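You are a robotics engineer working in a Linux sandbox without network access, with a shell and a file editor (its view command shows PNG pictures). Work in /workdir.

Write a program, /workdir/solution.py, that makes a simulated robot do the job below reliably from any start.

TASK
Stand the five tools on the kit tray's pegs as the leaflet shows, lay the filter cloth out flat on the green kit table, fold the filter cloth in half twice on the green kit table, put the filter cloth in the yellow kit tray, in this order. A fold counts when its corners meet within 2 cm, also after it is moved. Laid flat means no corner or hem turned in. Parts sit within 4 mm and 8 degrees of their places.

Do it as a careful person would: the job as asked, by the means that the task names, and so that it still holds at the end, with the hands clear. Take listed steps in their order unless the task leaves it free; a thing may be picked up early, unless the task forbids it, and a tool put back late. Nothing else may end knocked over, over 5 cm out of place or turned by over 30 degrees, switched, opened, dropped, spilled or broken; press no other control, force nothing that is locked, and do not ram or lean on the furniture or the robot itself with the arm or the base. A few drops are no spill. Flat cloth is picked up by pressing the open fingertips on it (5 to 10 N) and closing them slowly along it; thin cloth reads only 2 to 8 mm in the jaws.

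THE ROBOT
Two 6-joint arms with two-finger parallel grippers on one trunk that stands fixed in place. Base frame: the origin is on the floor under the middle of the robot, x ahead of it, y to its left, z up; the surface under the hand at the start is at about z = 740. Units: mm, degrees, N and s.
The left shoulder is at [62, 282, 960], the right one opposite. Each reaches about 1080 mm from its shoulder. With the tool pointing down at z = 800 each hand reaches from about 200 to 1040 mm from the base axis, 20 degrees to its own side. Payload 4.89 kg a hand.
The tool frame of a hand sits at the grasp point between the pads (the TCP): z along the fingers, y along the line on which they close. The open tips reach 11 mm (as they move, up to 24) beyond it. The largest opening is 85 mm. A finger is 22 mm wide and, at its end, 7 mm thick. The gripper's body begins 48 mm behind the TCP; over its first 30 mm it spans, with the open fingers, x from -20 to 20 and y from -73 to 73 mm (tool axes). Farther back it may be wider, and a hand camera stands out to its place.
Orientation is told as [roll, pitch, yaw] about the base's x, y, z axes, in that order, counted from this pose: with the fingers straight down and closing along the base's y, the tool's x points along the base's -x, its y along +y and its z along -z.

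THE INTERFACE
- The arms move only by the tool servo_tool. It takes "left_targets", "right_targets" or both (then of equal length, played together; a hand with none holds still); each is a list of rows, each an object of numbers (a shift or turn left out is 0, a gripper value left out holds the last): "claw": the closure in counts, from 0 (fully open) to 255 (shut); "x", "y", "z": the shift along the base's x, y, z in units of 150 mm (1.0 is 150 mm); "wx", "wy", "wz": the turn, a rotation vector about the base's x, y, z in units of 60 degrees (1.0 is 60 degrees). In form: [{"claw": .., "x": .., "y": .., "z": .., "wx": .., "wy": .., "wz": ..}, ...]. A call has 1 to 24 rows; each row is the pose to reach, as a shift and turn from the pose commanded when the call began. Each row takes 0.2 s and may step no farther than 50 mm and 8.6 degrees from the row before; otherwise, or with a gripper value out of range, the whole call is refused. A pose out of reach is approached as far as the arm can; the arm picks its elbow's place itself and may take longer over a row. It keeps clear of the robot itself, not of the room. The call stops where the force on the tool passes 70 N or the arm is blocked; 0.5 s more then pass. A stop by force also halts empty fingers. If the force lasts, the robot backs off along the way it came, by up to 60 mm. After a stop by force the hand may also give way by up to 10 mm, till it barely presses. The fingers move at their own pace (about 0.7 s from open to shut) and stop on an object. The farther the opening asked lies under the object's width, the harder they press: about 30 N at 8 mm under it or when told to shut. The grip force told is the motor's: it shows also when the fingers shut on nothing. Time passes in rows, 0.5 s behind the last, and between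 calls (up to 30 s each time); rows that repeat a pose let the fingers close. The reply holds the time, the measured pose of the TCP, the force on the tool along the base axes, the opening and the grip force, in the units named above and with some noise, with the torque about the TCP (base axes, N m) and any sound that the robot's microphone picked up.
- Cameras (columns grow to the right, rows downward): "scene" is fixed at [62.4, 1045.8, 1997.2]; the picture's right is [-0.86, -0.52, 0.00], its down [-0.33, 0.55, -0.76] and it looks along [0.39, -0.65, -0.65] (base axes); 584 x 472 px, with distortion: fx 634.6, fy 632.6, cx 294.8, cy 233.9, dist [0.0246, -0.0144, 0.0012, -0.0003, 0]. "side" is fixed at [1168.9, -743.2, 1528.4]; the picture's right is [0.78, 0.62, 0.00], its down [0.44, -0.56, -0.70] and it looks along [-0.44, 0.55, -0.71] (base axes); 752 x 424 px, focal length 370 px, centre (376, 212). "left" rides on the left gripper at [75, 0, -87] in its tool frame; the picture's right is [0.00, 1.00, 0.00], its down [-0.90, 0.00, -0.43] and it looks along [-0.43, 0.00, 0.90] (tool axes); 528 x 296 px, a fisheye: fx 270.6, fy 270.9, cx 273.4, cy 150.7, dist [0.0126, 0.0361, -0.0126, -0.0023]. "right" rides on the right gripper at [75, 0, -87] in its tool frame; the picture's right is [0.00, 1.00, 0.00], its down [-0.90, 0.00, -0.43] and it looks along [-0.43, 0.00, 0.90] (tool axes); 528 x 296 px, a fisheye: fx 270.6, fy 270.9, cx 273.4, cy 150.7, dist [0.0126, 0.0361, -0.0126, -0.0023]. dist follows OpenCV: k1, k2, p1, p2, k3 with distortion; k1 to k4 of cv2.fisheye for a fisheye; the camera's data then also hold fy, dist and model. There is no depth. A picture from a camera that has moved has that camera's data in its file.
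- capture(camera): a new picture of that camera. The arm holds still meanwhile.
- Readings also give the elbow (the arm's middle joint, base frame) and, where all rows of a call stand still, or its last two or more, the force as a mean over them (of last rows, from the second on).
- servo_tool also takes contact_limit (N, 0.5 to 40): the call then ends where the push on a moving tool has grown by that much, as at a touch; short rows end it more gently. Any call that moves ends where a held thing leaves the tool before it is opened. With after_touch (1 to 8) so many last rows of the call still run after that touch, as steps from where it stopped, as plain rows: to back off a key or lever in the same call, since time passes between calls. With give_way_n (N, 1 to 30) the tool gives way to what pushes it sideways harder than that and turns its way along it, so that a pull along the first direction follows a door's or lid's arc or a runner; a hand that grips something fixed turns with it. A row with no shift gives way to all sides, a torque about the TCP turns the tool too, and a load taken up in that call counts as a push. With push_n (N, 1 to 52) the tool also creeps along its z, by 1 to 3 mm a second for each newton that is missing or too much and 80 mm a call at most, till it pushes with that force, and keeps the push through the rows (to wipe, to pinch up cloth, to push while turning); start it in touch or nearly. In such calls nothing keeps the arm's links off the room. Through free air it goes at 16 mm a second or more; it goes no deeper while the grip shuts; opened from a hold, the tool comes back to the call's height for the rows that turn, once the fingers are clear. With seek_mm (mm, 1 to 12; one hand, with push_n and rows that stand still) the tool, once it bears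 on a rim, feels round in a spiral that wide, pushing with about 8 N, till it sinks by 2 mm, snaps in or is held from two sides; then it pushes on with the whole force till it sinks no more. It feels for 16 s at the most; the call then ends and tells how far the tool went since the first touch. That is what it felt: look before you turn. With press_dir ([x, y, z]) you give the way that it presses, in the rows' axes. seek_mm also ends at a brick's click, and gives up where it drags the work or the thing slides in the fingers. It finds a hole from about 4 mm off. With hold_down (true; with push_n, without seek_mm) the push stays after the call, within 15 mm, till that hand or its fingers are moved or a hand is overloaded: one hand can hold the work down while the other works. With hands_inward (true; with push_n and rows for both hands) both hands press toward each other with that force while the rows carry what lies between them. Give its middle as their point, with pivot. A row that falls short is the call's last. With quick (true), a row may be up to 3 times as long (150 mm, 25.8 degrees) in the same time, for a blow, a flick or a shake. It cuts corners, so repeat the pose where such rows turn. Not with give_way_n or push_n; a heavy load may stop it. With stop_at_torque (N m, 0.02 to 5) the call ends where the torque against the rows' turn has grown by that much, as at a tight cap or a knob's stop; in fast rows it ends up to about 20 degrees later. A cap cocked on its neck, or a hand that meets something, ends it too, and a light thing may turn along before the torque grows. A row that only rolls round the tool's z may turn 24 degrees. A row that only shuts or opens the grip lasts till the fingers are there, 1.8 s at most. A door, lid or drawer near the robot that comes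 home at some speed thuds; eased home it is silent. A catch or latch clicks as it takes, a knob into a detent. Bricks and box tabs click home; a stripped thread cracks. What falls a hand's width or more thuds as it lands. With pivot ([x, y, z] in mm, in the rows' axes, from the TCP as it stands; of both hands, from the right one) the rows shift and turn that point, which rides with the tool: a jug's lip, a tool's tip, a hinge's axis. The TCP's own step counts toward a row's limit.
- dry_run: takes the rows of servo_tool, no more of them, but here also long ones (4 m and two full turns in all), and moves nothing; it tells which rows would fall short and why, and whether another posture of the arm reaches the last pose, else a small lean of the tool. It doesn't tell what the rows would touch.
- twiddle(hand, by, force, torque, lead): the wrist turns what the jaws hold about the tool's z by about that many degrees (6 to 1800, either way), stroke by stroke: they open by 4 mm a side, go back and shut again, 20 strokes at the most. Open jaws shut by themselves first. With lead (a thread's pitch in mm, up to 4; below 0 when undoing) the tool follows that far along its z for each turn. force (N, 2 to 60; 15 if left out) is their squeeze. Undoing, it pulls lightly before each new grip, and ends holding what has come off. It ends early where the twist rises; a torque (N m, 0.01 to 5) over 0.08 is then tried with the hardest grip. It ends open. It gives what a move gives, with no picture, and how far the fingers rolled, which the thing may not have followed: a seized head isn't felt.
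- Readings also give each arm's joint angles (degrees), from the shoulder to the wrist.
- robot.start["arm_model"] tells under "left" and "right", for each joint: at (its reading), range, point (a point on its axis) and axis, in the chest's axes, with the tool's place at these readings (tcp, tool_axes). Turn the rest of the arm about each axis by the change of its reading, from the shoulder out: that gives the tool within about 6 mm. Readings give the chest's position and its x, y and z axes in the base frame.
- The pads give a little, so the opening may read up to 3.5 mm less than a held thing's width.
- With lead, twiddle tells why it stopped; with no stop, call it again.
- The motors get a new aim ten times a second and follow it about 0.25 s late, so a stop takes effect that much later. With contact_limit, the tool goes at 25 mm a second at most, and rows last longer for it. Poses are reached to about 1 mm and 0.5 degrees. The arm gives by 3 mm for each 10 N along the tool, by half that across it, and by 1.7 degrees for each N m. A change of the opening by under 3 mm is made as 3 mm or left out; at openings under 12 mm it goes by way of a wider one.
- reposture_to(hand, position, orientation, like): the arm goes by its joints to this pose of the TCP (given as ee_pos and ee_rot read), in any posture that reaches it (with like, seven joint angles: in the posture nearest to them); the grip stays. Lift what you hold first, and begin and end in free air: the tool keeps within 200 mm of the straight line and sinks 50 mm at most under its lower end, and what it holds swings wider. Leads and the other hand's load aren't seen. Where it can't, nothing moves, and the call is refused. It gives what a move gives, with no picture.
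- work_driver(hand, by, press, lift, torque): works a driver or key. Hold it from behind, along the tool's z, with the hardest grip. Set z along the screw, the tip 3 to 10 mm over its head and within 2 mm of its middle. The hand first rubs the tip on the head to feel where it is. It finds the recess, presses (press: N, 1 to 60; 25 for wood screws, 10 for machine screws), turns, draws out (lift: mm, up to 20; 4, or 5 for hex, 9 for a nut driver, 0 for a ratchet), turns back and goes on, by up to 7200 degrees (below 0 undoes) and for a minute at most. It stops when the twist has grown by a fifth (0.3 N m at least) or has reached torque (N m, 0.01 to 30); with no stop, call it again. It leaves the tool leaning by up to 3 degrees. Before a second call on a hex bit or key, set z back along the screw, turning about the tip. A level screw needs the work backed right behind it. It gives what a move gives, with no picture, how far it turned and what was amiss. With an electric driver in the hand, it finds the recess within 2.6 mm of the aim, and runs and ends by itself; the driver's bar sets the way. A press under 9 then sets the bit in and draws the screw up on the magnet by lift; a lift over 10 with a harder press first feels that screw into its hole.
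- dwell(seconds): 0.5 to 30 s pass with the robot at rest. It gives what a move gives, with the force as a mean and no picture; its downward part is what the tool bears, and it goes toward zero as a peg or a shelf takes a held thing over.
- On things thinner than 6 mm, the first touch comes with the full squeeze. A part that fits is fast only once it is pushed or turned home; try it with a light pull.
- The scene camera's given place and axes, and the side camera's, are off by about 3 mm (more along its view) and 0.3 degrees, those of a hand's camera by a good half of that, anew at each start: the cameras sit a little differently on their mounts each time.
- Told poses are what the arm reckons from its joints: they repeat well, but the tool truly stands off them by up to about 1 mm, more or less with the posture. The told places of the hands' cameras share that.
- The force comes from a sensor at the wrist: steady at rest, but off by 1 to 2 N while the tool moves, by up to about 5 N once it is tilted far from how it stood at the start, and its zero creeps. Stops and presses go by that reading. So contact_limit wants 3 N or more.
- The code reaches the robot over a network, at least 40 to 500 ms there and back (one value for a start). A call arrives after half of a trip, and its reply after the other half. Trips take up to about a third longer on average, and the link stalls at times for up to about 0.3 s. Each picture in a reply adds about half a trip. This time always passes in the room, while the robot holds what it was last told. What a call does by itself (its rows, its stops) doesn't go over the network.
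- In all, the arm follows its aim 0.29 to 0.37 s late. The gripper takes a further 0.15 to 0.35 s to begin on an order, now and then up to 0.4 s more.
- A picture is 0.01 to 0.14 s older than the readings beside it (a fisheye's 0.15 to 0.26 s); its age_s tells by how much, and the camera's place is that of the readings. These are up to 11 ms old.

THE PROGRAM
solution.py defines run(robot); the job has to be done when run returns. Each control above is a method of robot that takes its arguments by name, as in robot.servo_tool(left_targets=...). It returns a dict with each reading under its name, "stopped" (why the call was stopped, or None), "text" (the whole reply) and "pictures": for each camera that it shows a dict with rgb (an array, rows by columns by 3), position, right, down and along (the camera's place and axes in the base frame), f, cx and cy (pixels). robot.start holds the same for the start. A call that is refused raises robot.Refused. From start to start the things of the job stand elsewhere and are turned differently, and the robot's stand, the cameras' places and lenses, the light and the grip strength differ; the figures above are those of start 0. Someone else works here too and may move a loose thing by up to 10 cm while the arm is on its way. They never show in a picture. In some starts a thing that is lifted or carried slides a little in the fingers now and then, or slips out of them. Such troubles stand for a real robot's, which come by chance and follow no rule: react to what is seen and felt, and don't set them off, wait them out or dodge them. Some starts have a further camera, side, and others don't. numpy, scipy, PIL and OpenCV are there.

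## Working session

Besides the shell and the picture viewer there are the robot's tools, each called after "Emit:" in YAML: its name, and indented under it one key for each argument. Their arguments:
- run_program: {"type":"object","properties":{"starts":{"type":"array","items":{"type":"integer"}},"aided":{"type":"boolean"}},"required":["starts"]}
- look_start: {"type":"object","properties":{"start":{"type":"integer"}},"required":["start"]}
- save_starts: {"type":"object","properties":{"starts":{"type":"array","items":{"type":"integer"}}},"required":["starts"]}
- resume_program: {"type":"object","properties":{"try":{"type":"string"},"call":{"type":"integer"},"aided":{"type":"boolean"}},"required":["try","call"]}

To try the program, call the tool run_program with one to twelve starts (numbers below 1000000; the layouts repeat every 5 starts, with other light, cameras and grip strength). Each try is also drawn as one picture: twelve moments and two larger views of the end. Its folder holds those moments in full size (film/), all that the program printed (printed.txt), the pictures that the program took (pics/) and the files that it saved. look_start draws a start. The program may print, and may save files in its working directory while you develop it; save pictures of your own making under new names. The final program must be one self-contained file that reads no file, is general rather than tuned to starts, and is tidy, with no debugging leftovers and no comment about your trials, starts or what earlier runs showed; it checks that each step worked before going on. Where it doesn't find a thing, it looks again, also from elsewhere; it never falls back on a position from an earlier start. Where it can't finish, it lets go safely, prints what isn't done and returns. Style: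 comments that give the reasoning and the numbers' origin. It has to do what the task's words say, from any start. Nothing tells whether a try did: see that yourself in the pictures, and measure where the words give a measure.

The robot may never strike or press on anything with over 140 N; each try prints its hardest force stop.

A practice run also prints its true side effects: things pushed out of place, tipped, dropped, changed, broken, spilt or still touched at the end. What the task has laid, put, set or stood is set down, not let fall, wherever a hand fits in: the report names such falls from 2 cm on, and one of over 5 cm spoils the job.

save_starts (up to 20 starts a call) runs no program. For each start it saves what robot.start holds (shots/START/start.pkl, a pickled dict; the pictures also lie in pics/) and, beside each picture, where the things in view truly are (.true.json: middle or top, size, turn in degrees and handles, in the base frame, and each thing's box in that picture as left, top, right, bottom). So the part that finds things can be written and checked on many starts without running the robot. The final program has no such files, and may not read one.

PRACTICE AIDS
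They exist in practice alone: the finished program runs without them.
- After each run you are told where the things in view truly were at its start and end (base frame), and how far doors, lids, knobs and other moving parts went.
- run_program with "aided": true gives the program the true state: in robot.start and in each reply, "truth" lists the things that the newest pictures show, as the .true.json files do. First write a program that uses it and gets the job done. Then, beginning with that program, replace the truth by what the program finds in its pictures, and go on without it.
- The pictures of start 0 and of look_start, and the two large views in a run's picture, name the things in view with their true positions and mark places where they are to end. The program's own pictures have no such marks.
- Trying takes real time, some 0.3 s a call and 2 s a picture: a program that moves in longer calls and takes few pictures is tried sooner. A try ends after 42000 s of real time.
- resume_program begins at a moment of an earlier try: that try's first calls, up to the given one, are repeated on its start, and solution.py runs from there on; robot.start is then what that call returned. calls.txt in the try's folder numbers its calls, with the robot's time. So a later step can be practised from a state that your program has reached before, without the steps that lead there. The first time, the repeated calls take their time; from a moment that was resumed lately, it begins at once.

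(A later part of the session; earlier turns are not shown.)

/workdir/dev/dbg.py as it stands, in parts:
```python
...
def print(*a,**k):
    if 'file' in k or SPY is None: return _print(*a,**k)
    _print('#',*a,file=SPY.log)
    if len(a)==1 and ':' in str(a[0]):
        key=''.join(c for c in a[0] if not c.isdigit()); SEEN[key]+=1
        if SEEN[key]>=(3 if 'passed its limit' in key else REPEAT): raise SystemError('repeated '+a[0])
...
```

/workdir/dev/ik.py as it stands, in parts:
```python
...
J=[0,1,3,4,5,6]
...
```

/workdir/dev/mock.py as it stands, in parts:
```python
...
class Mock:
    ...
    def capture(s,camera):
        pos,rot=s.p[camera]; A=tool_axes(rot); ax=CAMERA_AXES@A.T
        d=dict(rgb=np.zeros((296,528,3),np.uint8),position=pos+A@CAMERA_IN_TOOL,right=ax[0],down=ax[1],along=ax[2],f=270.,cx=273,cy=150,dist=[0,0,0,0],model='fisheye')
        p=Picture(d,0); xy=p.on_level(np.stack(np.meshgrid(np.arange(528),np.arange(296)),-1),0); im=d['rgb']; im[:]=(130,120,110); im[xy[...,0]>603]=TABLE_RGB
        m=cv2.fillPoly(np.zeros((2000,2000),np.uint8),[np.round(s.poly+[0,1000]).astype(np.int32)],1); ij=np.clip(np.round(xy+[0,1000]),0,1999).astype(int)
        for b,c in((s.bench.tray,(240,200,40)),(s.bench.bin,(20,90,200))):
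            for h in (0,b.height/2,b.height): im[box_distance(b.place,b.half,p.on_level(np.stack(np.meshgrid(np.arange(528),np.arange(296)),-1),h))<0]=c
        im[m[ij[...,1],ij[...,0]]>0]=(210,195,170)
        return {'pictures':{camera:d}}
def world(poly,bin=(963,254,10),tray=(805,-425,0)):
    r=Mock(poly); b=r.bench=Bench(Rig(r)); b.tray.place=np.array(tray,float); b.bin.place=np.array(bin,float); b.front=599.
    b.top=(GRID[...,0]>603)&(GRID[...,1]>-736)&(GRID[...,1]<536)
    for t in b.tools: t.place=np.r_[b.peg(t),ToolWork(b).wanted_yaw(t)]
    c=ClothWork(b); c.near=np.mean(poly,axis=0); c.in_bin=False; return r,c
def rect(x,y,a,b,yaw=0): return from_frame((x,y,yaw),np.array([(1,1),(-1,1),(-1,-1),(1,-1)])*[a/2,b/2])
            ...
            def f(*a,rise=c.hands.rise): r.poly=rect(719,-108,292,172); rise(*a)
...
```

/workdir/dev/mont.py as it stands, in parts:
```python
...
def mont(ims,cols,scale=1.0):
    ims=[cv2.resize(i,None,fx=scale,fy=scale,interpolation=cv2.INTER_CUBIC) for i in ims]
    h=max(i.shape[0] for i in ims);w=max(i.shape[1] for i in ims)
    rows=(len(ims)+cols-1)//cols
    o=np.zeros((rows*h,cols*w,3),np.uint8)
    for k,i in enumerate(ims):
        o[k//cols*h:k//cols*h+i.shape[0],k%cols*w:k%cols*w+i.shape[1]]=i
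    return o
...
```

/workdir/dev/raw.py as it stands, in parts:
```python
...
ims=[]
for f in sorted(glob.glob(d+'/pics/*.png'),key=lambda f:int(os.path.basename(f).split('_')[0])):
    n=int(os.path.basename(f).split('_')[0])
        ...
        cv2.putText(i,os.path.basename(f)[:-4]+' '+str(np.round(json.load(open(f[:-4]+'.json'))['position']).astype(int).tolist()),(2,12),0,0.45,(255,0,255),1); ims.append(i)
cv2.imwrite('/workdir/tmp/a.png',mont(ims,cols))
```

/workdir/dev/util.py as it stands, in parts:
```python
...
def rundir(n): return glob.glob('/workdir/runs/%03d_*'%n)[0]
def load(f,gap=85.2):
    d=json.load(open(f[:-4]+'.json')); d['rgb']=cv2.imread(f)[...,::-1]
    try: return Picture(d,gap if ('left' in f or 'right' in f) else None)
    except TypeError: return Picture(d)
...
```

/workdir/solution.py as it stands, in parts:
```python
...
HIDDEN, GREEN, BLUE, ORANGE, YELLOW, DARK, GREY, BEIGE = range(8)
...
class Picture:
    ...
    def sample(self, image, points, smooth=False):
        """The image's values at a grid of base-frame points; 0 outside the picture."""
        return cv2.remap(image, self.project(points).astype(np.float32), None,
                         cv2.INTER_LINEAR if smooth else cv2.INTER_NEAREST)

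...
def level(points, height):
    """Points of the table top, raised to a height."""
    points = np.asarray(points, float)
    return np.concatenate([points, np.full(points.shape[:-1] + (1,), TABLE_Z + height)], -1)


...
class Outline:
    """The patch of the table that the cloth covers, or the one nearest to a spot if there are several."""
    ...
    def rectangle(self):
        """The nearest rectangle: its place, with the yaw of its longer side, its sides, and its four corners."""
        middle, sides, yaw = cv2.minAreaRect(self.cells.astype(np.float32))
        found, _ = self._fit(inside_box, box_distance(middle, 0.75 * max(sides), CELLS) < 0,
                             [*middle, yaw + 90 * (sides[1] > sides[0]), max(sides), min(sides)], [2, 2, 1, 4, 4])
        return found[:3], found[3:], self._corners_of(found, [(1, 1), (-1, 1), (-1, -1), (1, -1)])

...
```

Emit:
run_program:
  starts: [44]

```text
start 44: the program ran to its end; ended at 1237 s after 551 calls; force stops 0; side effects: none; picture: runs/101_start44/film.png
truly, at the start (base frame, mm): crevice tool middle [817.0, 353.0, 807.0], turned -112.0 degrees; blower cone middle [734.0, 161.0, 792.0], turned -83.0 degrees; dusting brush middle [802.0, 238.0, 778.0], turned -73.0 degrees; stepped adaptor middle [644.0, 212.0, 781.0], turned -99.0 degrees; upholstery tool middle [746.0, 78.0, 777.0], turned -112.0 degrees; filter cloth middle [935.0, 259.0, 762.0], its own corners [[880.0, 209.0, 741.0], [946.0, 144.0, 741.0], [991.0, 259.0, 791.0], [870.0, 377.0, 748.0]], 20% lying open; green kit table top [965.0, -100.0, 740.0], turned -90.0 degrees; yellow kit tray top [762.0, -425.0, 744.0], turned -90.0 degrees; kit tray middle [805.0, -425.0, 755.0], turned -90.0 degrees
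truly, at the end (base frame, mm): crevice tool middle [918.0, -324.0, 811.0], turned -89.0 degrees; blower cone middle [917.0, -368.0, 796.0], turned -89.0 degrees; dusting brush middle [918.0, -422.0, 782.0], turned -6.0 degrees; stepped adaptor middle [917.0, -477.0, 785.0], turned -73.0 degrees; upholstery tool middle [918.0, -522.0, 781.0], turned -88.0 degrees; filter cloth middle [759.0, -414.0, 748.0], its own corners [[671.0, -349.0, 745.0], [675.0, -347.0, 757.0], [671.0, -344.0, 753.0], [672.0, -347.0, 751.0]], 26% lying open; green kit table top [965.0, -100.0, 740.0], turned -90.0 degrees; yellow kit tray top [762.0, -424.0, 744.0], turned -90.0 degrees; kit tray middle [804.0, -424.0, 755.0], turned -90.0 degrees
blower cone: the blower cone hangs askew in the right hand
blower cone: stopped in row 6 (right hand): the held thing left the tool; the commanded pose is now the measured one
dusting brush: the dusting brush does not go onto its peg
dusting brush: stopped in row 12 (right hand): the held thing left the tool; the commanded pose is now the measured one
upholstery tool: stopped in row 19 (right hand): the held thing left the tool; the commanded pose is now the measured one
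filter cloth: the fingers have missed the cloth at the table's edge
```

```bash
cd /workdir; md5sum solution.py; cd dev; ls ../runs/101_start44/pics | grep png | sort -n | tr '\n' ' ' | cut -c1-2600
```

```text
af45eb2c544a632fc214b9fdf7b2be06  solution.py
000_left.png 000_right.png 000_scene.png 000_side.png 002_left.png 003_right.png 006_left.png 007_right.png 010_right.png 012_right.png 015_right.png 017_left.png 032_right.png 040_right.png 048_right.png 058_right.png 067_right.png 069_right.png 072_right.png 084_left.png 085_right.png 087_left.png 088_right.png 091_right.png 093_right.png 095_right.png 108_left.png 109_right.png 111_right.png 118_right.png 126_right.png 134_right.png 160_left.png 161_right.png 163_left.png 164_right.png 167_right.png 169_right.png 171_right.png 173_right.png 179_right.png 186_right.png 198_right.png 223_right.png 235_left.png 236_right.png 238_left.png 239_right.png 241_right.png 243_right.png 245_right.png 256_left.png 257_right.png 260_right.png 267_right.png 274_right.png 276_right.png 278_left.png 280_left.png 282_left.png 283_right.png 285_left.png 286_right.png 289_left.png 306_left.png 308_left.png 317_left.png 319_left.png 321_right.png 323_right.png 325_left.png 326_right.png 339_right.png 341_right.png 347_right.png 349_right.png 351_right.png 352_left.png 364_right.png 366_right.png 368_left.png 369_right.png 382_right.png 384_right.png 386_left.png 387_right.png 400_right.png 402_right.png 409_right.png 411_right.png 416_right.png 418_right.png 429_right.png 431_right.png 437_right.png 439_right.png 446_right.png 448_right.png 456_left.png 457_right.png 459_left.png 460_right.png 462_right.png 464_right.png 471_right.png 473_right.png 478_right.png 480_right.png 486_right.png 488_right.png 495_right.png 497_right.png 507_right.png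 509_right.png 518_right.png 520_right.png 526_right.png 528_right.png 535_right.png 537_right.png 543_left.png 544_right.png 550_right.png 552_right.png 559_right.png 561_right.png 567_left.png 568_right.png 574_right.png 576_right.png 590_right.png 592_right.png 594_right.png 596_right.png 598_left.png 600_left.png 608_left.png 610_left.png 
```

View /workdir/runs/101_start44/film.png

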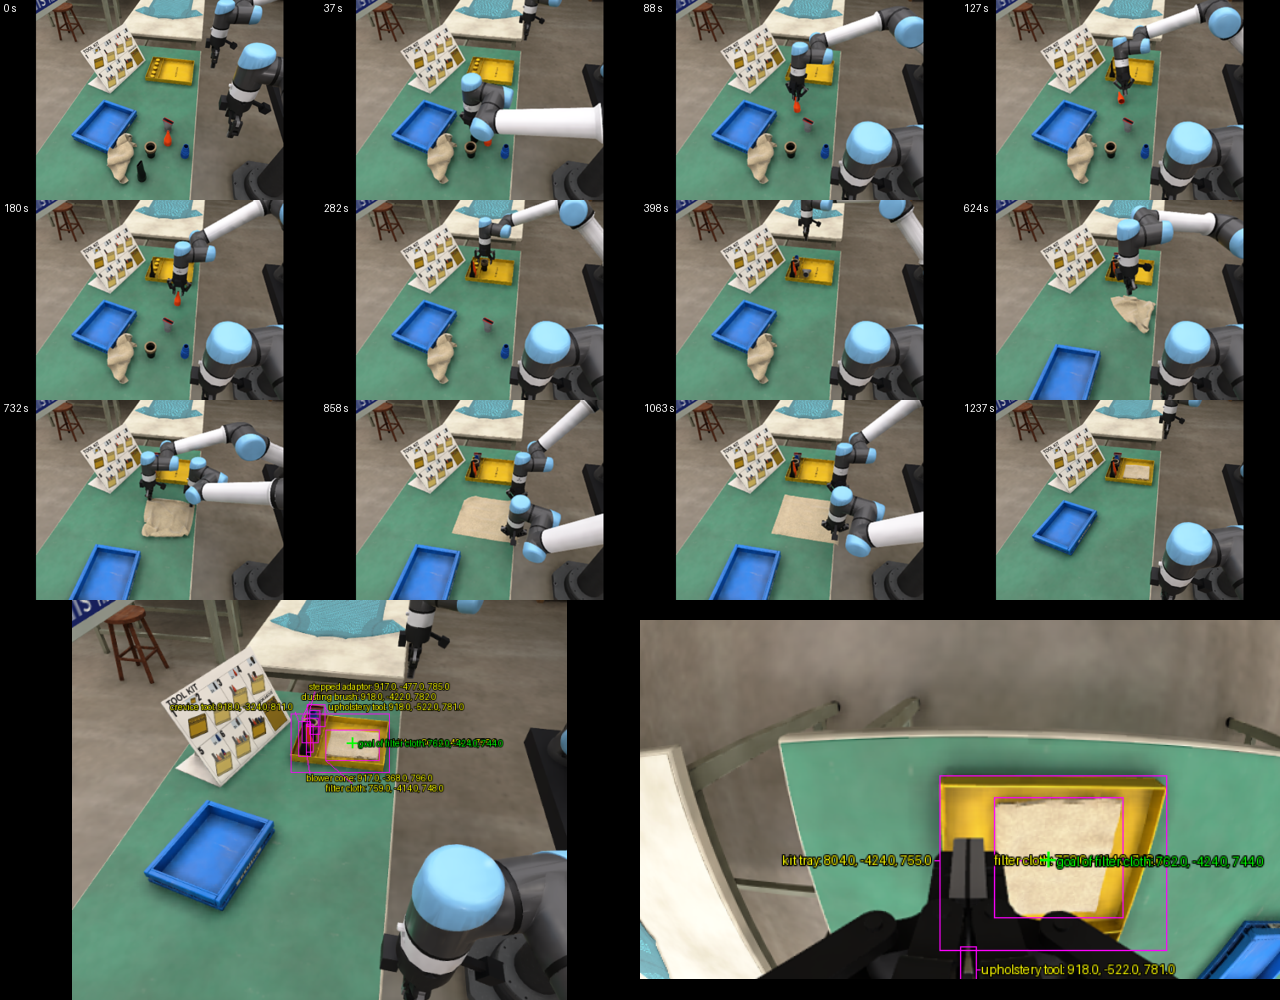

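Emit:
run_program:
  starts: [35]

```text
start 35: the program ran to its end; ended at 1961 s after 822 calls; force stops 0; side effects: none; picture: runs/102_start35/film.png
truly, at the start (base frame, mm): crevice tool middle [763.0, 327.0, 807.0], turned -56.0 degrees; blower cone middle [661.0, 285.0, 792.0], turned -100.0 degrees; dusting brush middle [749.0, 252.0, 778.0], turned -87.0 degrees; stepped adaptor middle [661.0, 145.0, 781.0], turned -68.0 degrees; upholstery tool middle [760.0, 167.0, 777.0], turned -64.0 degrees; filter cloth middle [940.0, 253.0, 772.0], its own corners [[887.0, 219.0, 749.0], [941.0, 145.0, 749.0], [999.0, 251.0, 765.0], [958.0, 372.0, 774.0]], 19% lying open; green kit table top [965.0, -100.0, 740.0], turned -90.0 degrees; yellow kit tray top [762.0, -425.0, 744.0], turned -90.0 degrees; cloth bin middle [963.0, 254.0, 762.0], turned -80.0 degrees
truly, at the end (base frame, mm): crevice tool middle [919.0, -325.0, 811.0], turned -90.0 degrees; blower cone middle [918.0, -369.0, 796.0], turned -94.0 degrees; dusting brush middle [918.0, -423.0, 782.0], turned -12.0 degrees; stepped adaptor middle [918.0, -477.0, 785.0], turned -67.0 degrees; upholstery tool middle [918.0, -522.0, 781.0], turned -90.0 degrees; filter cloth middle [764.0, -418.0, 748.0], its own corners [[703.0, -329.0, 746.0], [699.0, -331.0, 745.0], [705.0, -326.0, 756.0], [708.0, -324.0, 746.0]], 26% lying open; green kit table top [965.0, -100.0, 740.0], turned -90.0 degrees; yellow kit tray top [762.0, -424.0, 744.0], turned -90.0 degrees; kit tray middle [805.0, -424.0, 755.0], turned -90.0 degrees
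upholstery tool: the upholstery tool hangs askew in the right hand
filter cloth: the fold has come out askew
filter cloth: the fold has come out askew
```

```bash
cd /workdir; md5sum solution.py; cd dev; cat > stages.py <<'E'
from mock import *
r,c=world(rect(760,-30,250,290),(959,385,0),(805,-424.5,0)); b=c.bench; b.front=602.
G=np.stack(np.meshgrid(np.arange(570,1040,1.6),np.arange(-260,260,1.6),indexing='ij'),-1)
def comp(a,b_,txt,h):
    A,B=[p.sample(np.clip(p.tint,0,255).astype(np.uint8),level(G,h),smooth=True).astype(float) for p in (a,b_)]
    wa,wb=[(p.sample(p.classes,level(G,h))!=HIDDEN)*(1e-3+(np.linalg.norm(G-p.origin[:2],axis=-1)<np.linalg.norm(G-q.origin[:2],axis=-1))) for p,q in ((a,b_),(b_,a))]
    im=np.ascontiguousarray(((A*wa[...,None]+B*wb[...,None])/(wa+wb+1e-9)[...,None])[::-1,::-1,::-1].astype(np.uint8))
    cv2.putText(im,txt,(2,14),0,0.45,(255,255,255),1); return im
ims=[]
for run in map(int,sys.argv[1:]):
    d=rundir(run); F=sorted(glob.glob(d+'/pics/*.png'),key=lambda f:int(os.path.basename(f).split('_')[0]))[4:]
    N=[int(os.path.basename(f).split('_')[0]) for f in F]; J=[json.load(open(f[:-4]+'.json')) for f in F]
    # far-corner looks: consecutive left+right pictures with cameras facing each other, held upright over the table
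    k=[i for i in range(len(F)-1) if N[i+1]==N[i]+1 and 'left' in F[i] and J[i]['along'][1]<-0.2 and J[i+1]['along'][1]>0.2 and J[i]['position'][2]>940 and J[i]['position'][2]<1060]
    fold=0
    for n,i in enumerate(k):
        j=i-4
        while abs(J[j]['position'][2]-J[i-2]['position'][2])<15 and j>=i-10:
            P=[load(F[m],0.) for m in (j,j+1)]
            o=Outline(b,P,np.array([780,-20.]),1 if J[j]['position'][2]>1090 else 4)
            if o.cells[:,0].min()>612 or j<i-7: break
            j-=2
        else: j=i-4
        j=i-4; flat=J[j]['position'][2]>1090
        for m,name,h in (((j,'before',1),(i+2,'after',4)) if flat else ((i+2,'after2',7),)):
            P=[load(F[x],0.) for x in (m,m+1)]; o=Outline(b,P,np.array([800,-20.]),h); pl,s,co=o.rectangle()
            print(os.path.basename(d),N[m],name,'sides',s,'flaws',[int(t.flaw) for t in co])
            ims.append(comp(*P,'%s #%d %s %.0fx%.0f'%(d[-7:],N[m],name,*s),h))
cv2.imwrite('/workdir/tmp/a.png',mont(ims,6))
E
python3 stages.py 97 98 99 100 101 102
```

```text
af45eb2c544a632fc214b9fdf7b2be06  solution.py
097_start30 304 before sides [354.1 292.6] flaws [117, 121, 78, 92]
097_start30 329 after sides [356.4 144.9] flaws [98, 65, 135, 108]
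097_start30 353 after2 sides [180.3 148.2] flaws [69, 73, 54, 71]
098_start31 245 before sides [355.9 295.7] flaws [82, 86, 91, 108]
098_start31 269 after sides [357.  146.5] flaws [83, 82, 104, 121]
098_start31 294 after2 sides [178.6 151.5] flaws [91, 61, 52, 108]
099_start37 309 before sides [353.9 293.8] flaws [98, 64, 105, 80]
099_start37 333 after sides [297.2 176.8] flaws [31, 78, 62, 80]
099_start37 358 after2 sides [178.5 144.9] flaws [60, 65, 65, 122]
100_start38 262 before sides [359.9 299.7] flaws [73, 48, 73, 53]
100_start38 287 after sides [299.8 180. ] flaws [48, 57, 46, 70]
100_start38 312 after2 sides [179.7 147.6] flaws [113, 80, 55, 116]
101_start44 526 before sides [358. 298.] flaws [126, 94, 82, 42]
101_start44 550 after sides [296.7 180.8] flaws [84, 57, 110, 66]
101_start44 574 after2 sides [176. 146.] flaws [38, 110, 66, 38]
102_start35 251 before sides [357.2 298. ] flaws [58, 151, 61, 101]
102_start35 276 after sides [361.5 147.6] flaws [89, 590, 109, 90]
102_start35 379 before sides [359.8 300.2] flaws [102, 92, 86, 104]
102_start35 404 after sides [299.  180.8] flaws [55, 31, 100, 149]
102_start35 428 after2 sides [178.4 144.7] flaws [117, 68, 107, 108]
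102_start35 806 before sides [355.7 271. ] flaws [31, 140, 76, 85]
102_start35 830 after sides [360.4 147.9] flaws [97, 77, 136, 85]
102_start35 853 after2 sides [182.4 148.9] flaws [84, 56, 59, 87]
```

View /workdir/tmp/a.png

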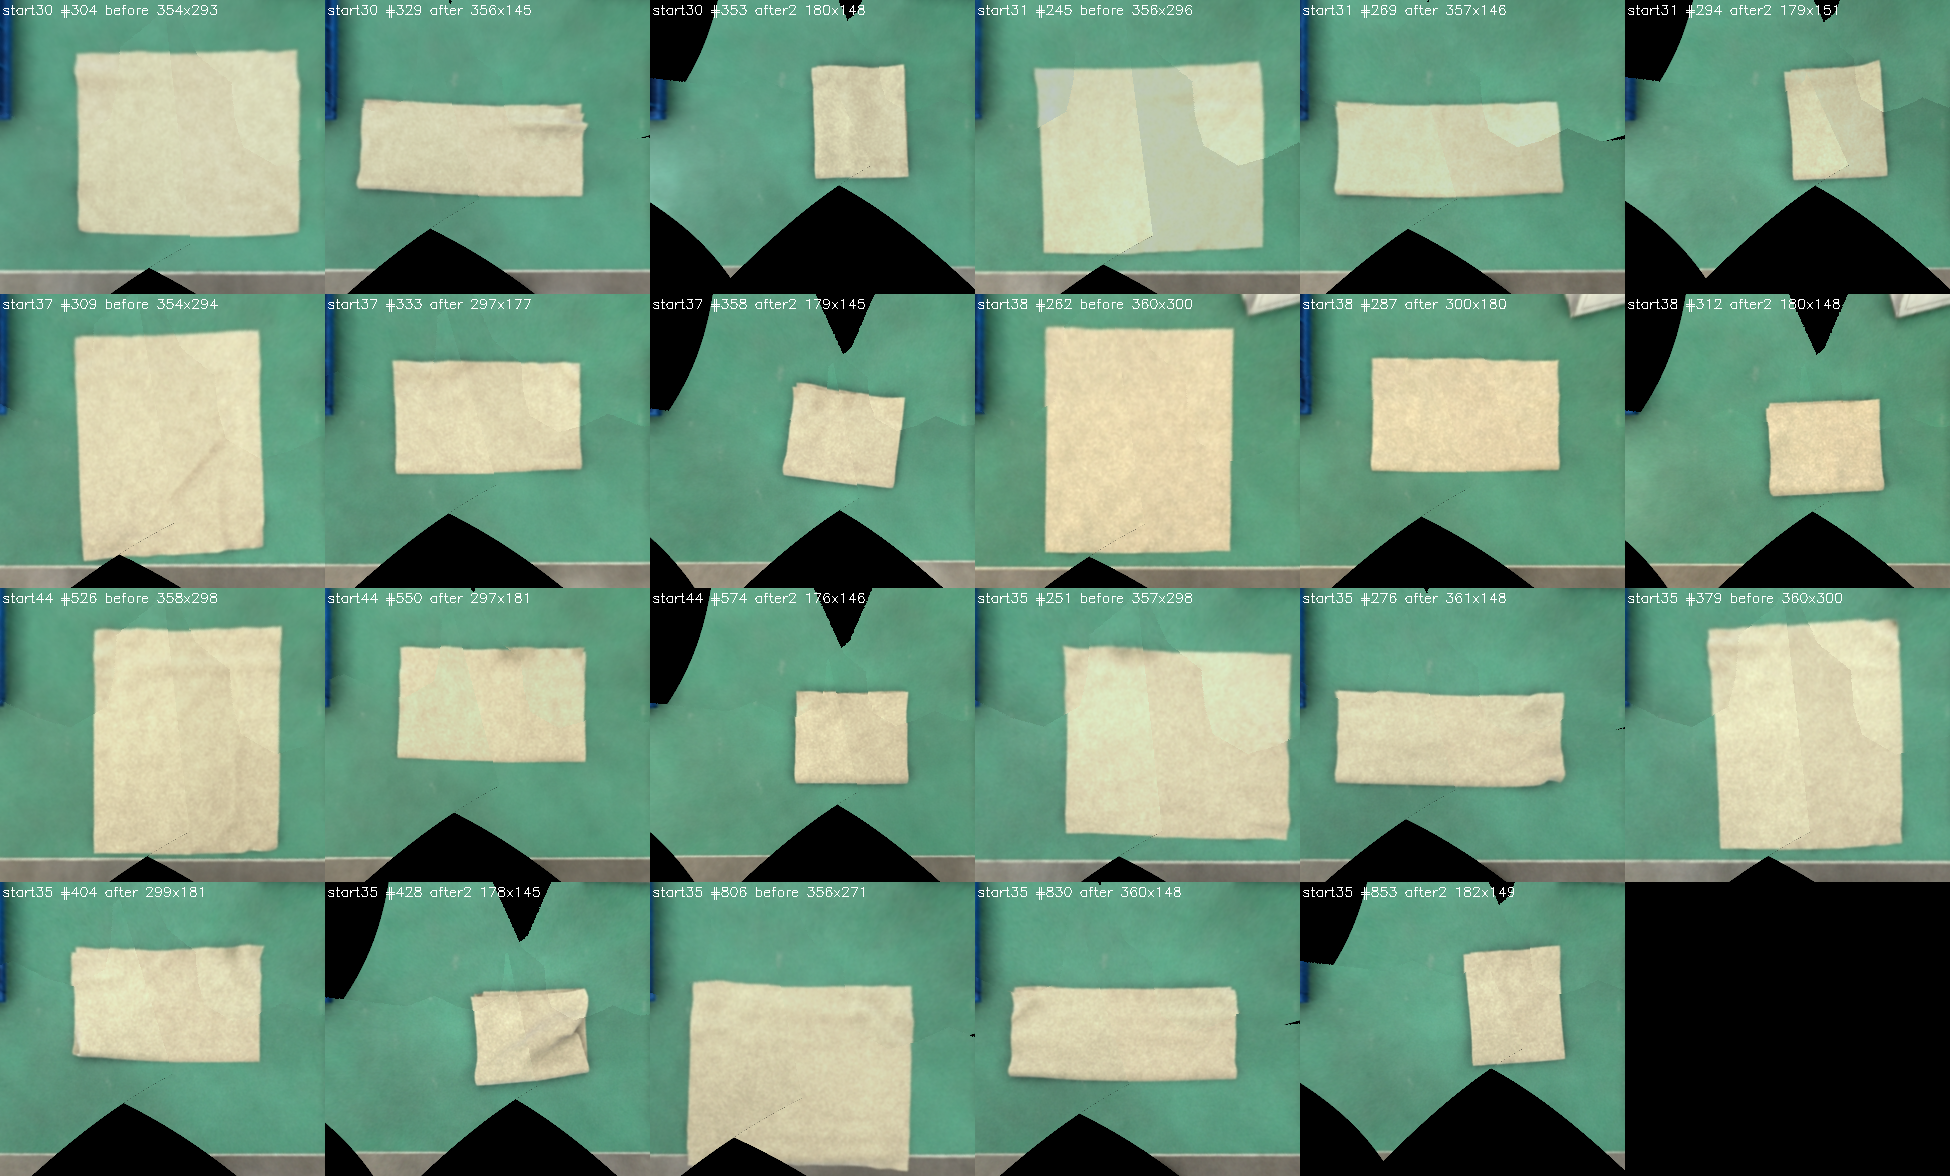

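Emit:
run_program:
  starts: [36]

```text
start 36: the program ran to its end; ended at 696 s after 267 calls; force stops 0; side effects: none; picture: runs/103_start36/film.png
truly, at the start (base frame, mm): crevice tool middle [787.0, 369.0, 807.0], turned -104.0 degrees; blower cone middle [739.0, 152.0, 792.0], turned -63.0 degrees; dusting brush middle [762.0, 249.0, 778.0], turned -91.0 degrees; stepped adaptor middle [670.0, 136.0, 781.0], turned -77.0 degrees; upholstery tool middle [758.0, 64.0, 777.0], turned -94.0 degrees; filter cloth middle [931.0, 262.0, 774.0], its own corners [[874.0, 213.0, 749.0], [950.0, 145.0, 749.0], [971.0, 297.0, 805.0], [887.0, 375.0, 766.0]], 22% lying open; green kit table top [965.0, -100.0, 740.0], turned -90.0 degrees; yellow kit tray top [762.0, -425.0, 744.0], turned -90.0 degrees; cloth bin middle [950.0, 227.0, 762.0], turned -86.0 degrees
truly, at the end (base frame, mm): crevice tool middle [918.0, -324.0, 811.0], turned -90.0 degrees; blower cone middle [918.0, -368.0, 796.0], turned -58.0 degrees; dusting brush middle [918.0, -422.0, 782.0], turned -27.0 degrees; stepped adaptor middle [918.0, -477.0, 785.0], turned -15.0 degrees; upholstery tool middle [918.0, -522.0, 781.0], turned -90.0 degrees; filter cloth middle [758.0, -425.0, 749.0], its own corners [[678.0, -345.0, 745.0], [681.0, -347.0, 747.0], [693.0, -340.0, 750.0], [690.0, -343.0, 751.0]], 27% lying open; green kit table top [965.0, -100.0, 740.0], turned -90.0 degrees; yellow kit tray top [763.0, -424.0, 744.0], turned -90.0 degrees; kit tray middle [805.0, -424.0, 755.0], turned -90.0 degrees
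```

```bash
cd /workdir; md5sum solution.py; wc -l solution.py; ls
```

```text
af45eb2c544a632fc214b9fdf7b2be06  solution.py
2343 solution.py
__pycache__
dev
old
pics
runs
shots
solution.py
src
start0
tmp
```

Emit:
run_program:
  starts: [42]

```text
start 42: the program ran to its end; ended at 796 s after 365 calls; force stops 0; side effects: none; picture: runs/104_start42/film.png
truly, at the start (base frame, mm): crevice tool middle [762.0, 348.0, 807.0], turned -93.0 degrees; blower cone middle [653.0, 300.0, 792.0], turned -72.0 degrees; dusting brush middle [761.0, 243.0, 778.0], turned -100.0 degrees; stepped adaptor middle [681.0, 186.0, 781.0], turned -104.0 degrees; upholstery tool middle [722.0, 104.0, 777.0], turned -66.0 degrees; filter cloth middle [941.0, 236.0, 777.0], its own corners [[895.0, 232.0, 764.0], [898.0, 140.0, 768.0], [1014.0, 299.0, 787.0], [921.0, 351.0, 744.0]], 18% lying open; green kit table top [965.0, -100.0, 740.0], turned -90.0 degrees; yellow kit tray top [762.0, -425.0, 744.0], turned -90.0 degrees
truly, at the end (base frame, mm): crevice tool middle [919.0, -325.0, 811.0], turned -90.0 degrees; blower cone middle [918.0, -369.0, 796.0], turned -63.0 degrees; dusting brush middle [918.0, -422.0, 782.0], turned -68.0 degrees; stepped adaptor middle [918.0, -477.0, 785.0], turned 8.0 degrees; upholstery tool middle [918.0, -523.0, 781.0], turned -90.0 degrees; filter cloth middle [762.0, -417.0, 748.0], its own corners [[680.0, -347.0, 755.0], [679.0, -349.0, 745.0], [681.0, -347.0, 746.0], [679.0, -342.0, 747.0]], 25% lying open; green kit table top [965.0, -100.0, 740.0], turned -90.0 degrees; yellow kit tray top [763.0, -425.0, 744.0], turned -90.0 degrees; kit tray middle [805.0, -425.0, 755.0], turned -90.0 degrees
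stepped adaptor: the stepped adaptor has left the right hand
stepped adaptor: the stepped adaptor has left the right hand
stepped adaptor: stopped in row 3 (right hand): the held thing left the tool; the commanded pose is now the measured one
stepped adaptor: the stepped adaptor has left the right hand
```

View /workdir/runs/104_start42/film.png

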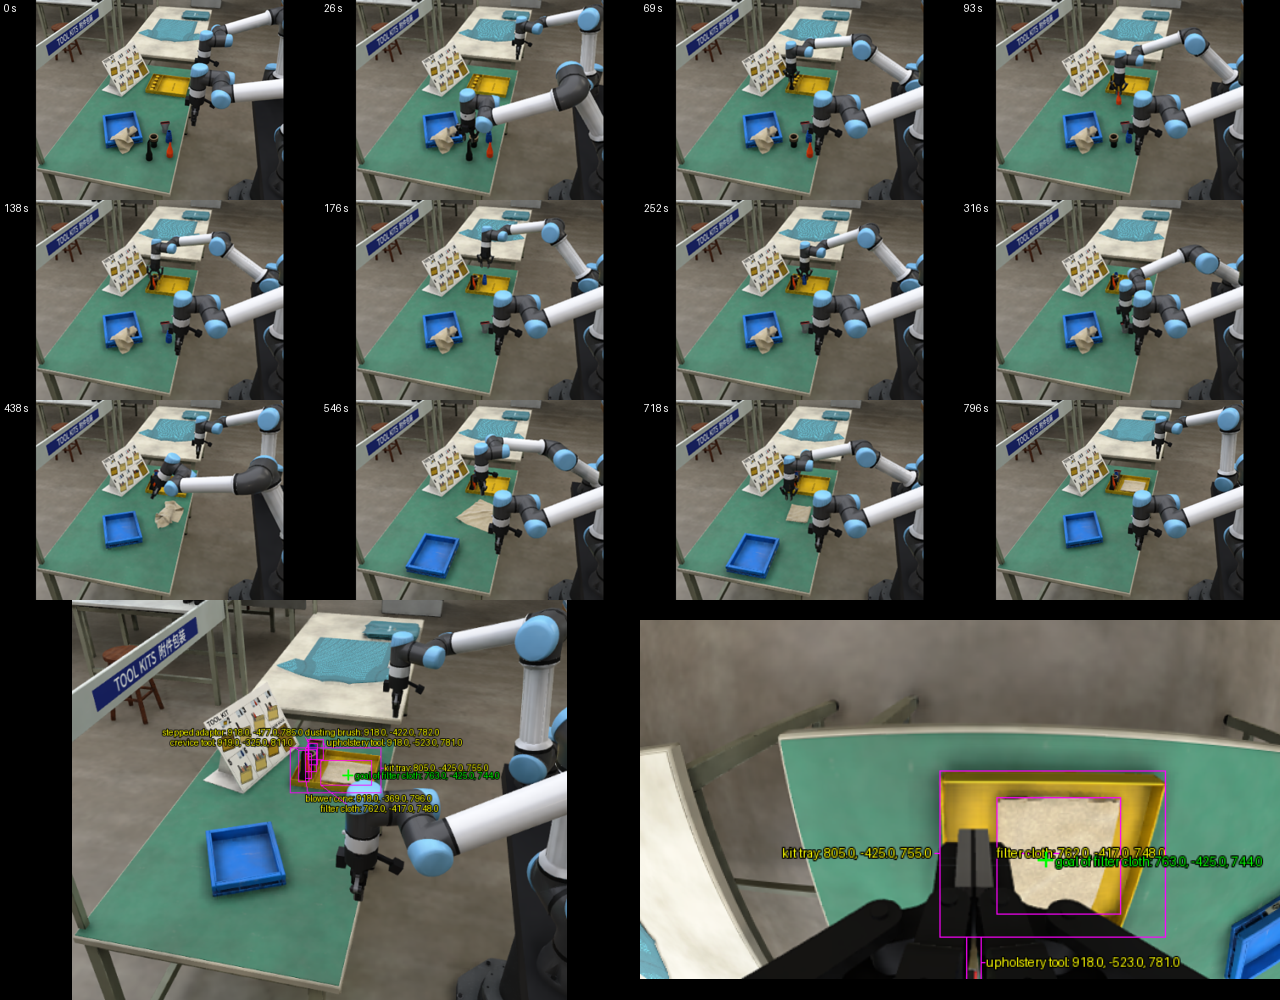

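```bash
cd /workdir; md5sum solution.py; cat runs/104_start42/printed.txt | head -30; cat dev/stages.py
```

```text
af45eb2c544a632fc214b9fdf7b2be06  solution.py
stepped adaptor: the stepped adaptor has left the right hand
stepped adaptor: the stepped adaptor has left the right hand
stepped adaptor: stopped in row 3 (right hand): the held thing left the tool; the commanded pose is now the measured one
stepped adaptor: the stepped adaptor has left the right hand
from mock import *
r,c=world(rect(760,-30,250,290),(959,385,0),(805,-424.5,0)); b=c.bench; b.front=602.
G=np.stack(np.meshgrid(np.arange(570,1040,1.6),np.arange(-260,260,1.6),indexing='ij'),-1)
def comp(a,b_,txt,h):
    A,B=[p.sample(np.clip(p.tint,0,255).astype(np.uint8),level(G,h),smooth=True).astype(float) for p in (a,b_)]
    wa,wb=[(p.sample(p.classes,level(G,h))!=HIDDEN)*(1e-3+(np.linalg.norm(G-p.origin[:2],axis=-1)<np.linalg.norm(G-q.origin[:2],axis=-1))) for p,q in ((a,b_),(b_,a))]
    im=np.ascontiguousarray(((A*wa[...,None]+B*wb[...,None])/(wa+wb+1e-9)[...,None])[::-1,::-1,::-1].astype(np.uint8))
    cv2.putText(im,txt,(2,14),0,0.45,(255,255,255),1); return im
ims=[]
for run in map(int,sys.argv[1:]):
    d=rundir(run); F=sorted(glob.glob(d+'/pics/*.png'),key=lambda f:int(os.path.basename(f).split('_')[0]))[4:]
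    N=[int(os.path.basename(f).split('_')[0]) for f in F]; J=[json.load(open(f[:-4]+'.json')) for f in F]
    # far-corner looks: consecutive left+right pictures with cameras facing each other, held upright over the table
    k=[i for i in range(len(F)-1) if N[i+1]==N[i]+1 and 'left' in F[i] and J[i]['along'][1]<-0.2 and J[i+1]['along'][1]>0.2 and J[i]['position'][2]>940 and J[i]['position'][2]<1060]
    fold=0
    for n,i in enumerate(k):
        j=i-4
        while abs(J[j]['position'][2]-J[i-2]['position'][2])<15 and j>=i-10:
            P=[load(F[m],0.) for m in (j,j+1)]
            o=Outline(b,P,np.array([780,-20.]),1 if J[j]['position'][2]>1090 else 4)
            if o.cells[:,0].min()>612 or j<i-7: break
            j-=2
        else: j=i-4
        j=i-4; flat=J[j]['position'][2]>1090
        for m,name,h in (((j,'before',1),(i+2,'after',4)) if flat else ((i+2,'after2',7),)):
            P=[load(F[x],0.) for x in (m,m+1)]; o=Outline(b,P,np.array([800,-20.]),h); pl,s,co=o.rectangle()
            print(os.path.basename(d),N[m],name,'sides',s,'flaws',[int(t.flaw) for t in co])
            ims.append(comp(*P,'%s #%d %s %.0fx%.0f'%(d[-7:],N[m],name,*s),h))
cv2.imwrite('/workdir/tmp/a.png',mont(ims,6))
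```

```bash
cd /workdir/dev && python3 stages.py 103 104; md5sum ../solution.py
```

```text
103_start36 225 before sides [352.2 271. ] flaws [27, 66, 67, 83]
103_start36 250 after sides [354.  146.1] flaws [126, 73, 88, 62]
103_start36 275 after2 sides [177.3 147.8] flaws [30, 104, 181, 91]
104_start42 329 before sides [356. 298.] flaws [130, 74, 138, 98]
104_start42 353 after sides [299.5 177. ] flaws [50, 63, 161, 157]
104_start42 378 after2 sides [177.5 148.5] flaws [106, 52, 76, 80]
af45eb2c544a632fc214b9fdf7b2be06  ../solution.py
```

View /workdir/tmp/a.png

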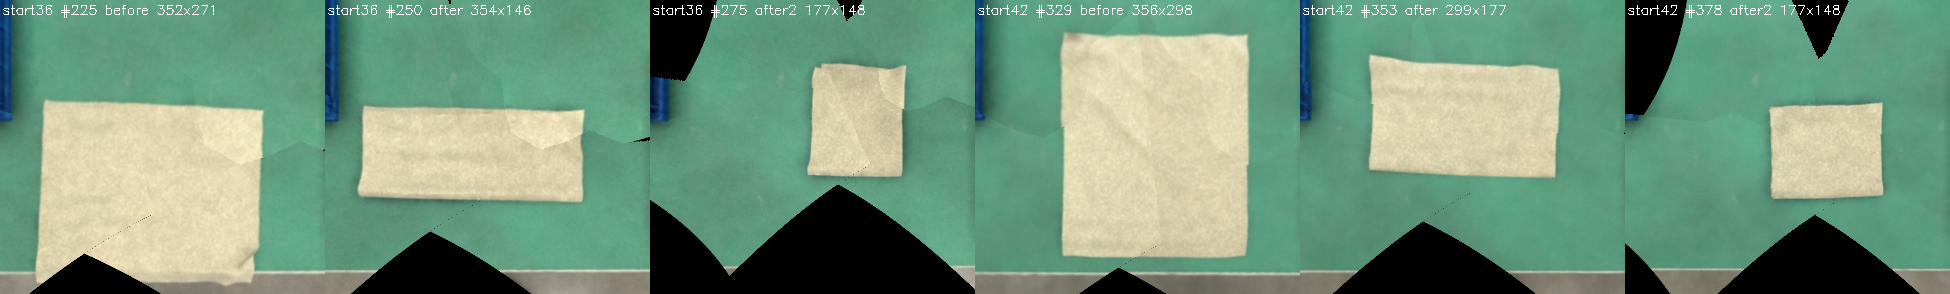

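```bash
cd /workdir/dev && cat > flat36.py <<'EOF'
from mock import *
r,c=world(rect(760,-30,250,290),(959,385,0),(805,-424.5,0)); b=c.bench; b.front=602.
G=np.stack(np.meshgrid(np.arange(540,1040,1.2),np.arange(-260,260,1.2),indexing='ij'),-1)
def comp(a,b_,txt,h):
    A,B=[p.sample(np.clip(p.tint,0,255).astype(np.uint8),level(G,h),smooth=True).astype(float) for p in (a,b_)]
    wa,wb=[(p.sample(p.classes,level(G,h))!=HIDDEN)*(1e-3+(np.linalg.norm(G-p.origin[:2],axis=-1)<np.linalg.norm(G-q.origin[:2],axis=-1))) for p,q in ((a,b_),(b_,a))]
    im=np.ascontiguousarray(((A*wa[...,None]+B*wb[...,None])/(wa+wb+1e-9)[...,None])[::-1,::-1,::-1].astype(np.uint8))
    cv2.putText(im,txt,(2,14),0,0.45,(255,255,255),1); return im
run,lo,hi=map(int,sys.argv[1:4])
d=rundir(run); F=sorted(glob.glob(d+'/pics/*.png'),key=lambda f:int(os.path.basename(f).split('_')[0]))[4:]
F=[f for f in F if lo<=int(os.path.basename(f).split('_')[0])<=hi]
N=[int(os.path.basename(f).split('_')[0]) for f in F]
for f in F:
    j=json.load(open(f[:-4]+'.json')); print(os.path.basename(f),np.round(j['position']),np.round(j['along'],2))
ims=[]
for i in range(len(F)-1):
    if N[i+1]==N[i]+1 and 'left' in F[i] and 'right' in F[i+1]:
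        P=[load(F[x],0.) for x in (i,i+1)]
        try:
            o=Outline(b,P,np.array([780,-20.]),1); pl,s,co=o.rectangle(); t='%.0fx%.0f xmin %.0f'%(*s,o.cells[:,0].min())
        except Exception as e: t='?'
        ims.append(comp(*P,'#%d %s'%(N[i],t),1))
cv2.imwrite('/workdir/tmp/a.png',mont(ims,4))
EOF
python3 flat36.py 103 215 252
```

```text
216_right.png [ 704.  -99. 1122.] [ 0.2 -0.1 -1. ]
219_right.png [ 690.   30. 1112.] [ 0.3  0.2 -0.9]
225_right.png [ 704.  -45. 1123.] [ 0.2 -0.1 -1. ]
227_right.png [ 681.   75. 1102.] [ 0.4  0.3 -0.9]
234_right.png [ 704.  -45. 1123.] [ 0.2 -0.1 -1. ]
236_right.png [ 681.   76. 1102.] [ 0.4  0.3 -0.9]
243_left.png [723. 269. 969.] [ 0.  -0.6 -0.8]
244_right.png [ 724. -223.  970.] [-0.   0.6 -0.8]
250_right.png [ 742.  -22. 1058.] [ 0.2 -0.1 -1. ]
252_right.png [ 721.   51. 1040.] [ 0.4  0.3 -0.9]
```

View /workdir/tmp/a.png

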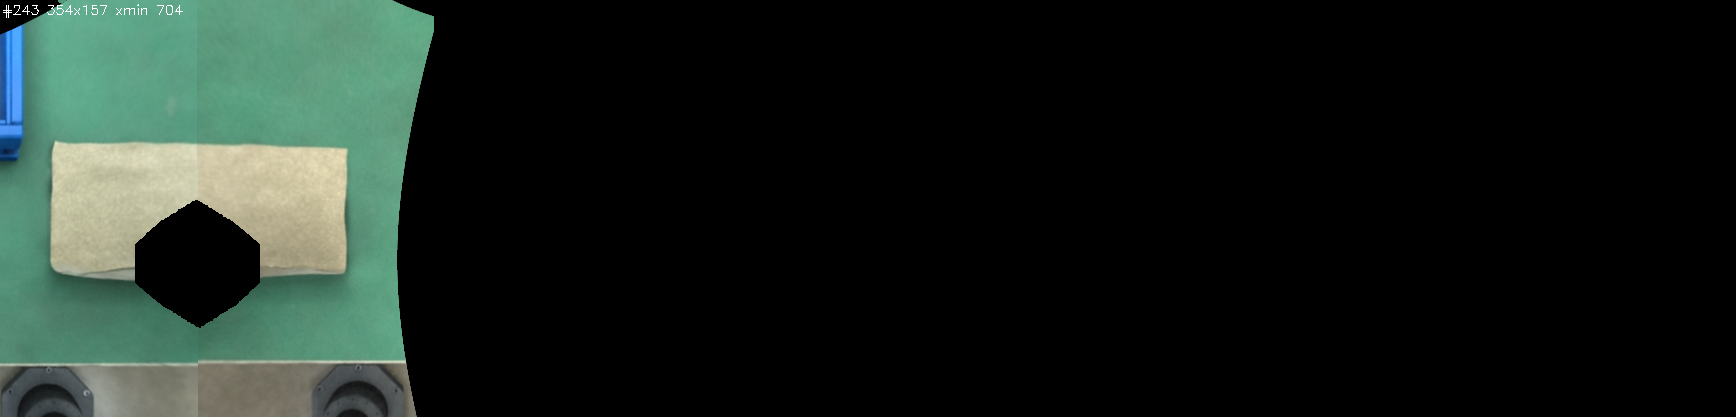

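```bash
cd /workdir/dev && sed -i "s/if N\[i+1\]==N\[i\]+1 and 'left' in F\[i\] and 'right' in F\[i+1\]:/if N[i+1]-N[i]<=3:/" flat36.py && python3 flat36.py 103 215 240 >/dev/null; sed -n '1,2p;190,215p' ../runs/103_start36/calls.txt | cut -c1-120
```

```text
1 2.4 s servo_tool
2 3.0 s capture
190 505.6 s servo_tool
191 509.0 s servo_tool
192 513.2 s servo_tool
193 513.8 s capture
194 516.6 s servo_tool
195 517.3 s capture
196 521.3 s servo_tool
197 524.0 s servo_tool
198 525.6 s servo_tool
199 530.9 s servo_tool
200 534.1 s servo_tool
201 534.8 s capture
202 535.6 s capture
203 538.5 s servo_tool
204 540.1 s servo_tool
205 542.0 s servo_tool
206 545.4 s servo_tool
207 549.6 s servo_tool
208 550.3 s capture
209 553.1 s servo_tool
210 553.7 s capture
211 558.4 s servo_tool
212 564.2 s servo_tool
213 565.6 s servo_tool
214 569.0 s servo_tool
215 573.2 s servo_tool
```

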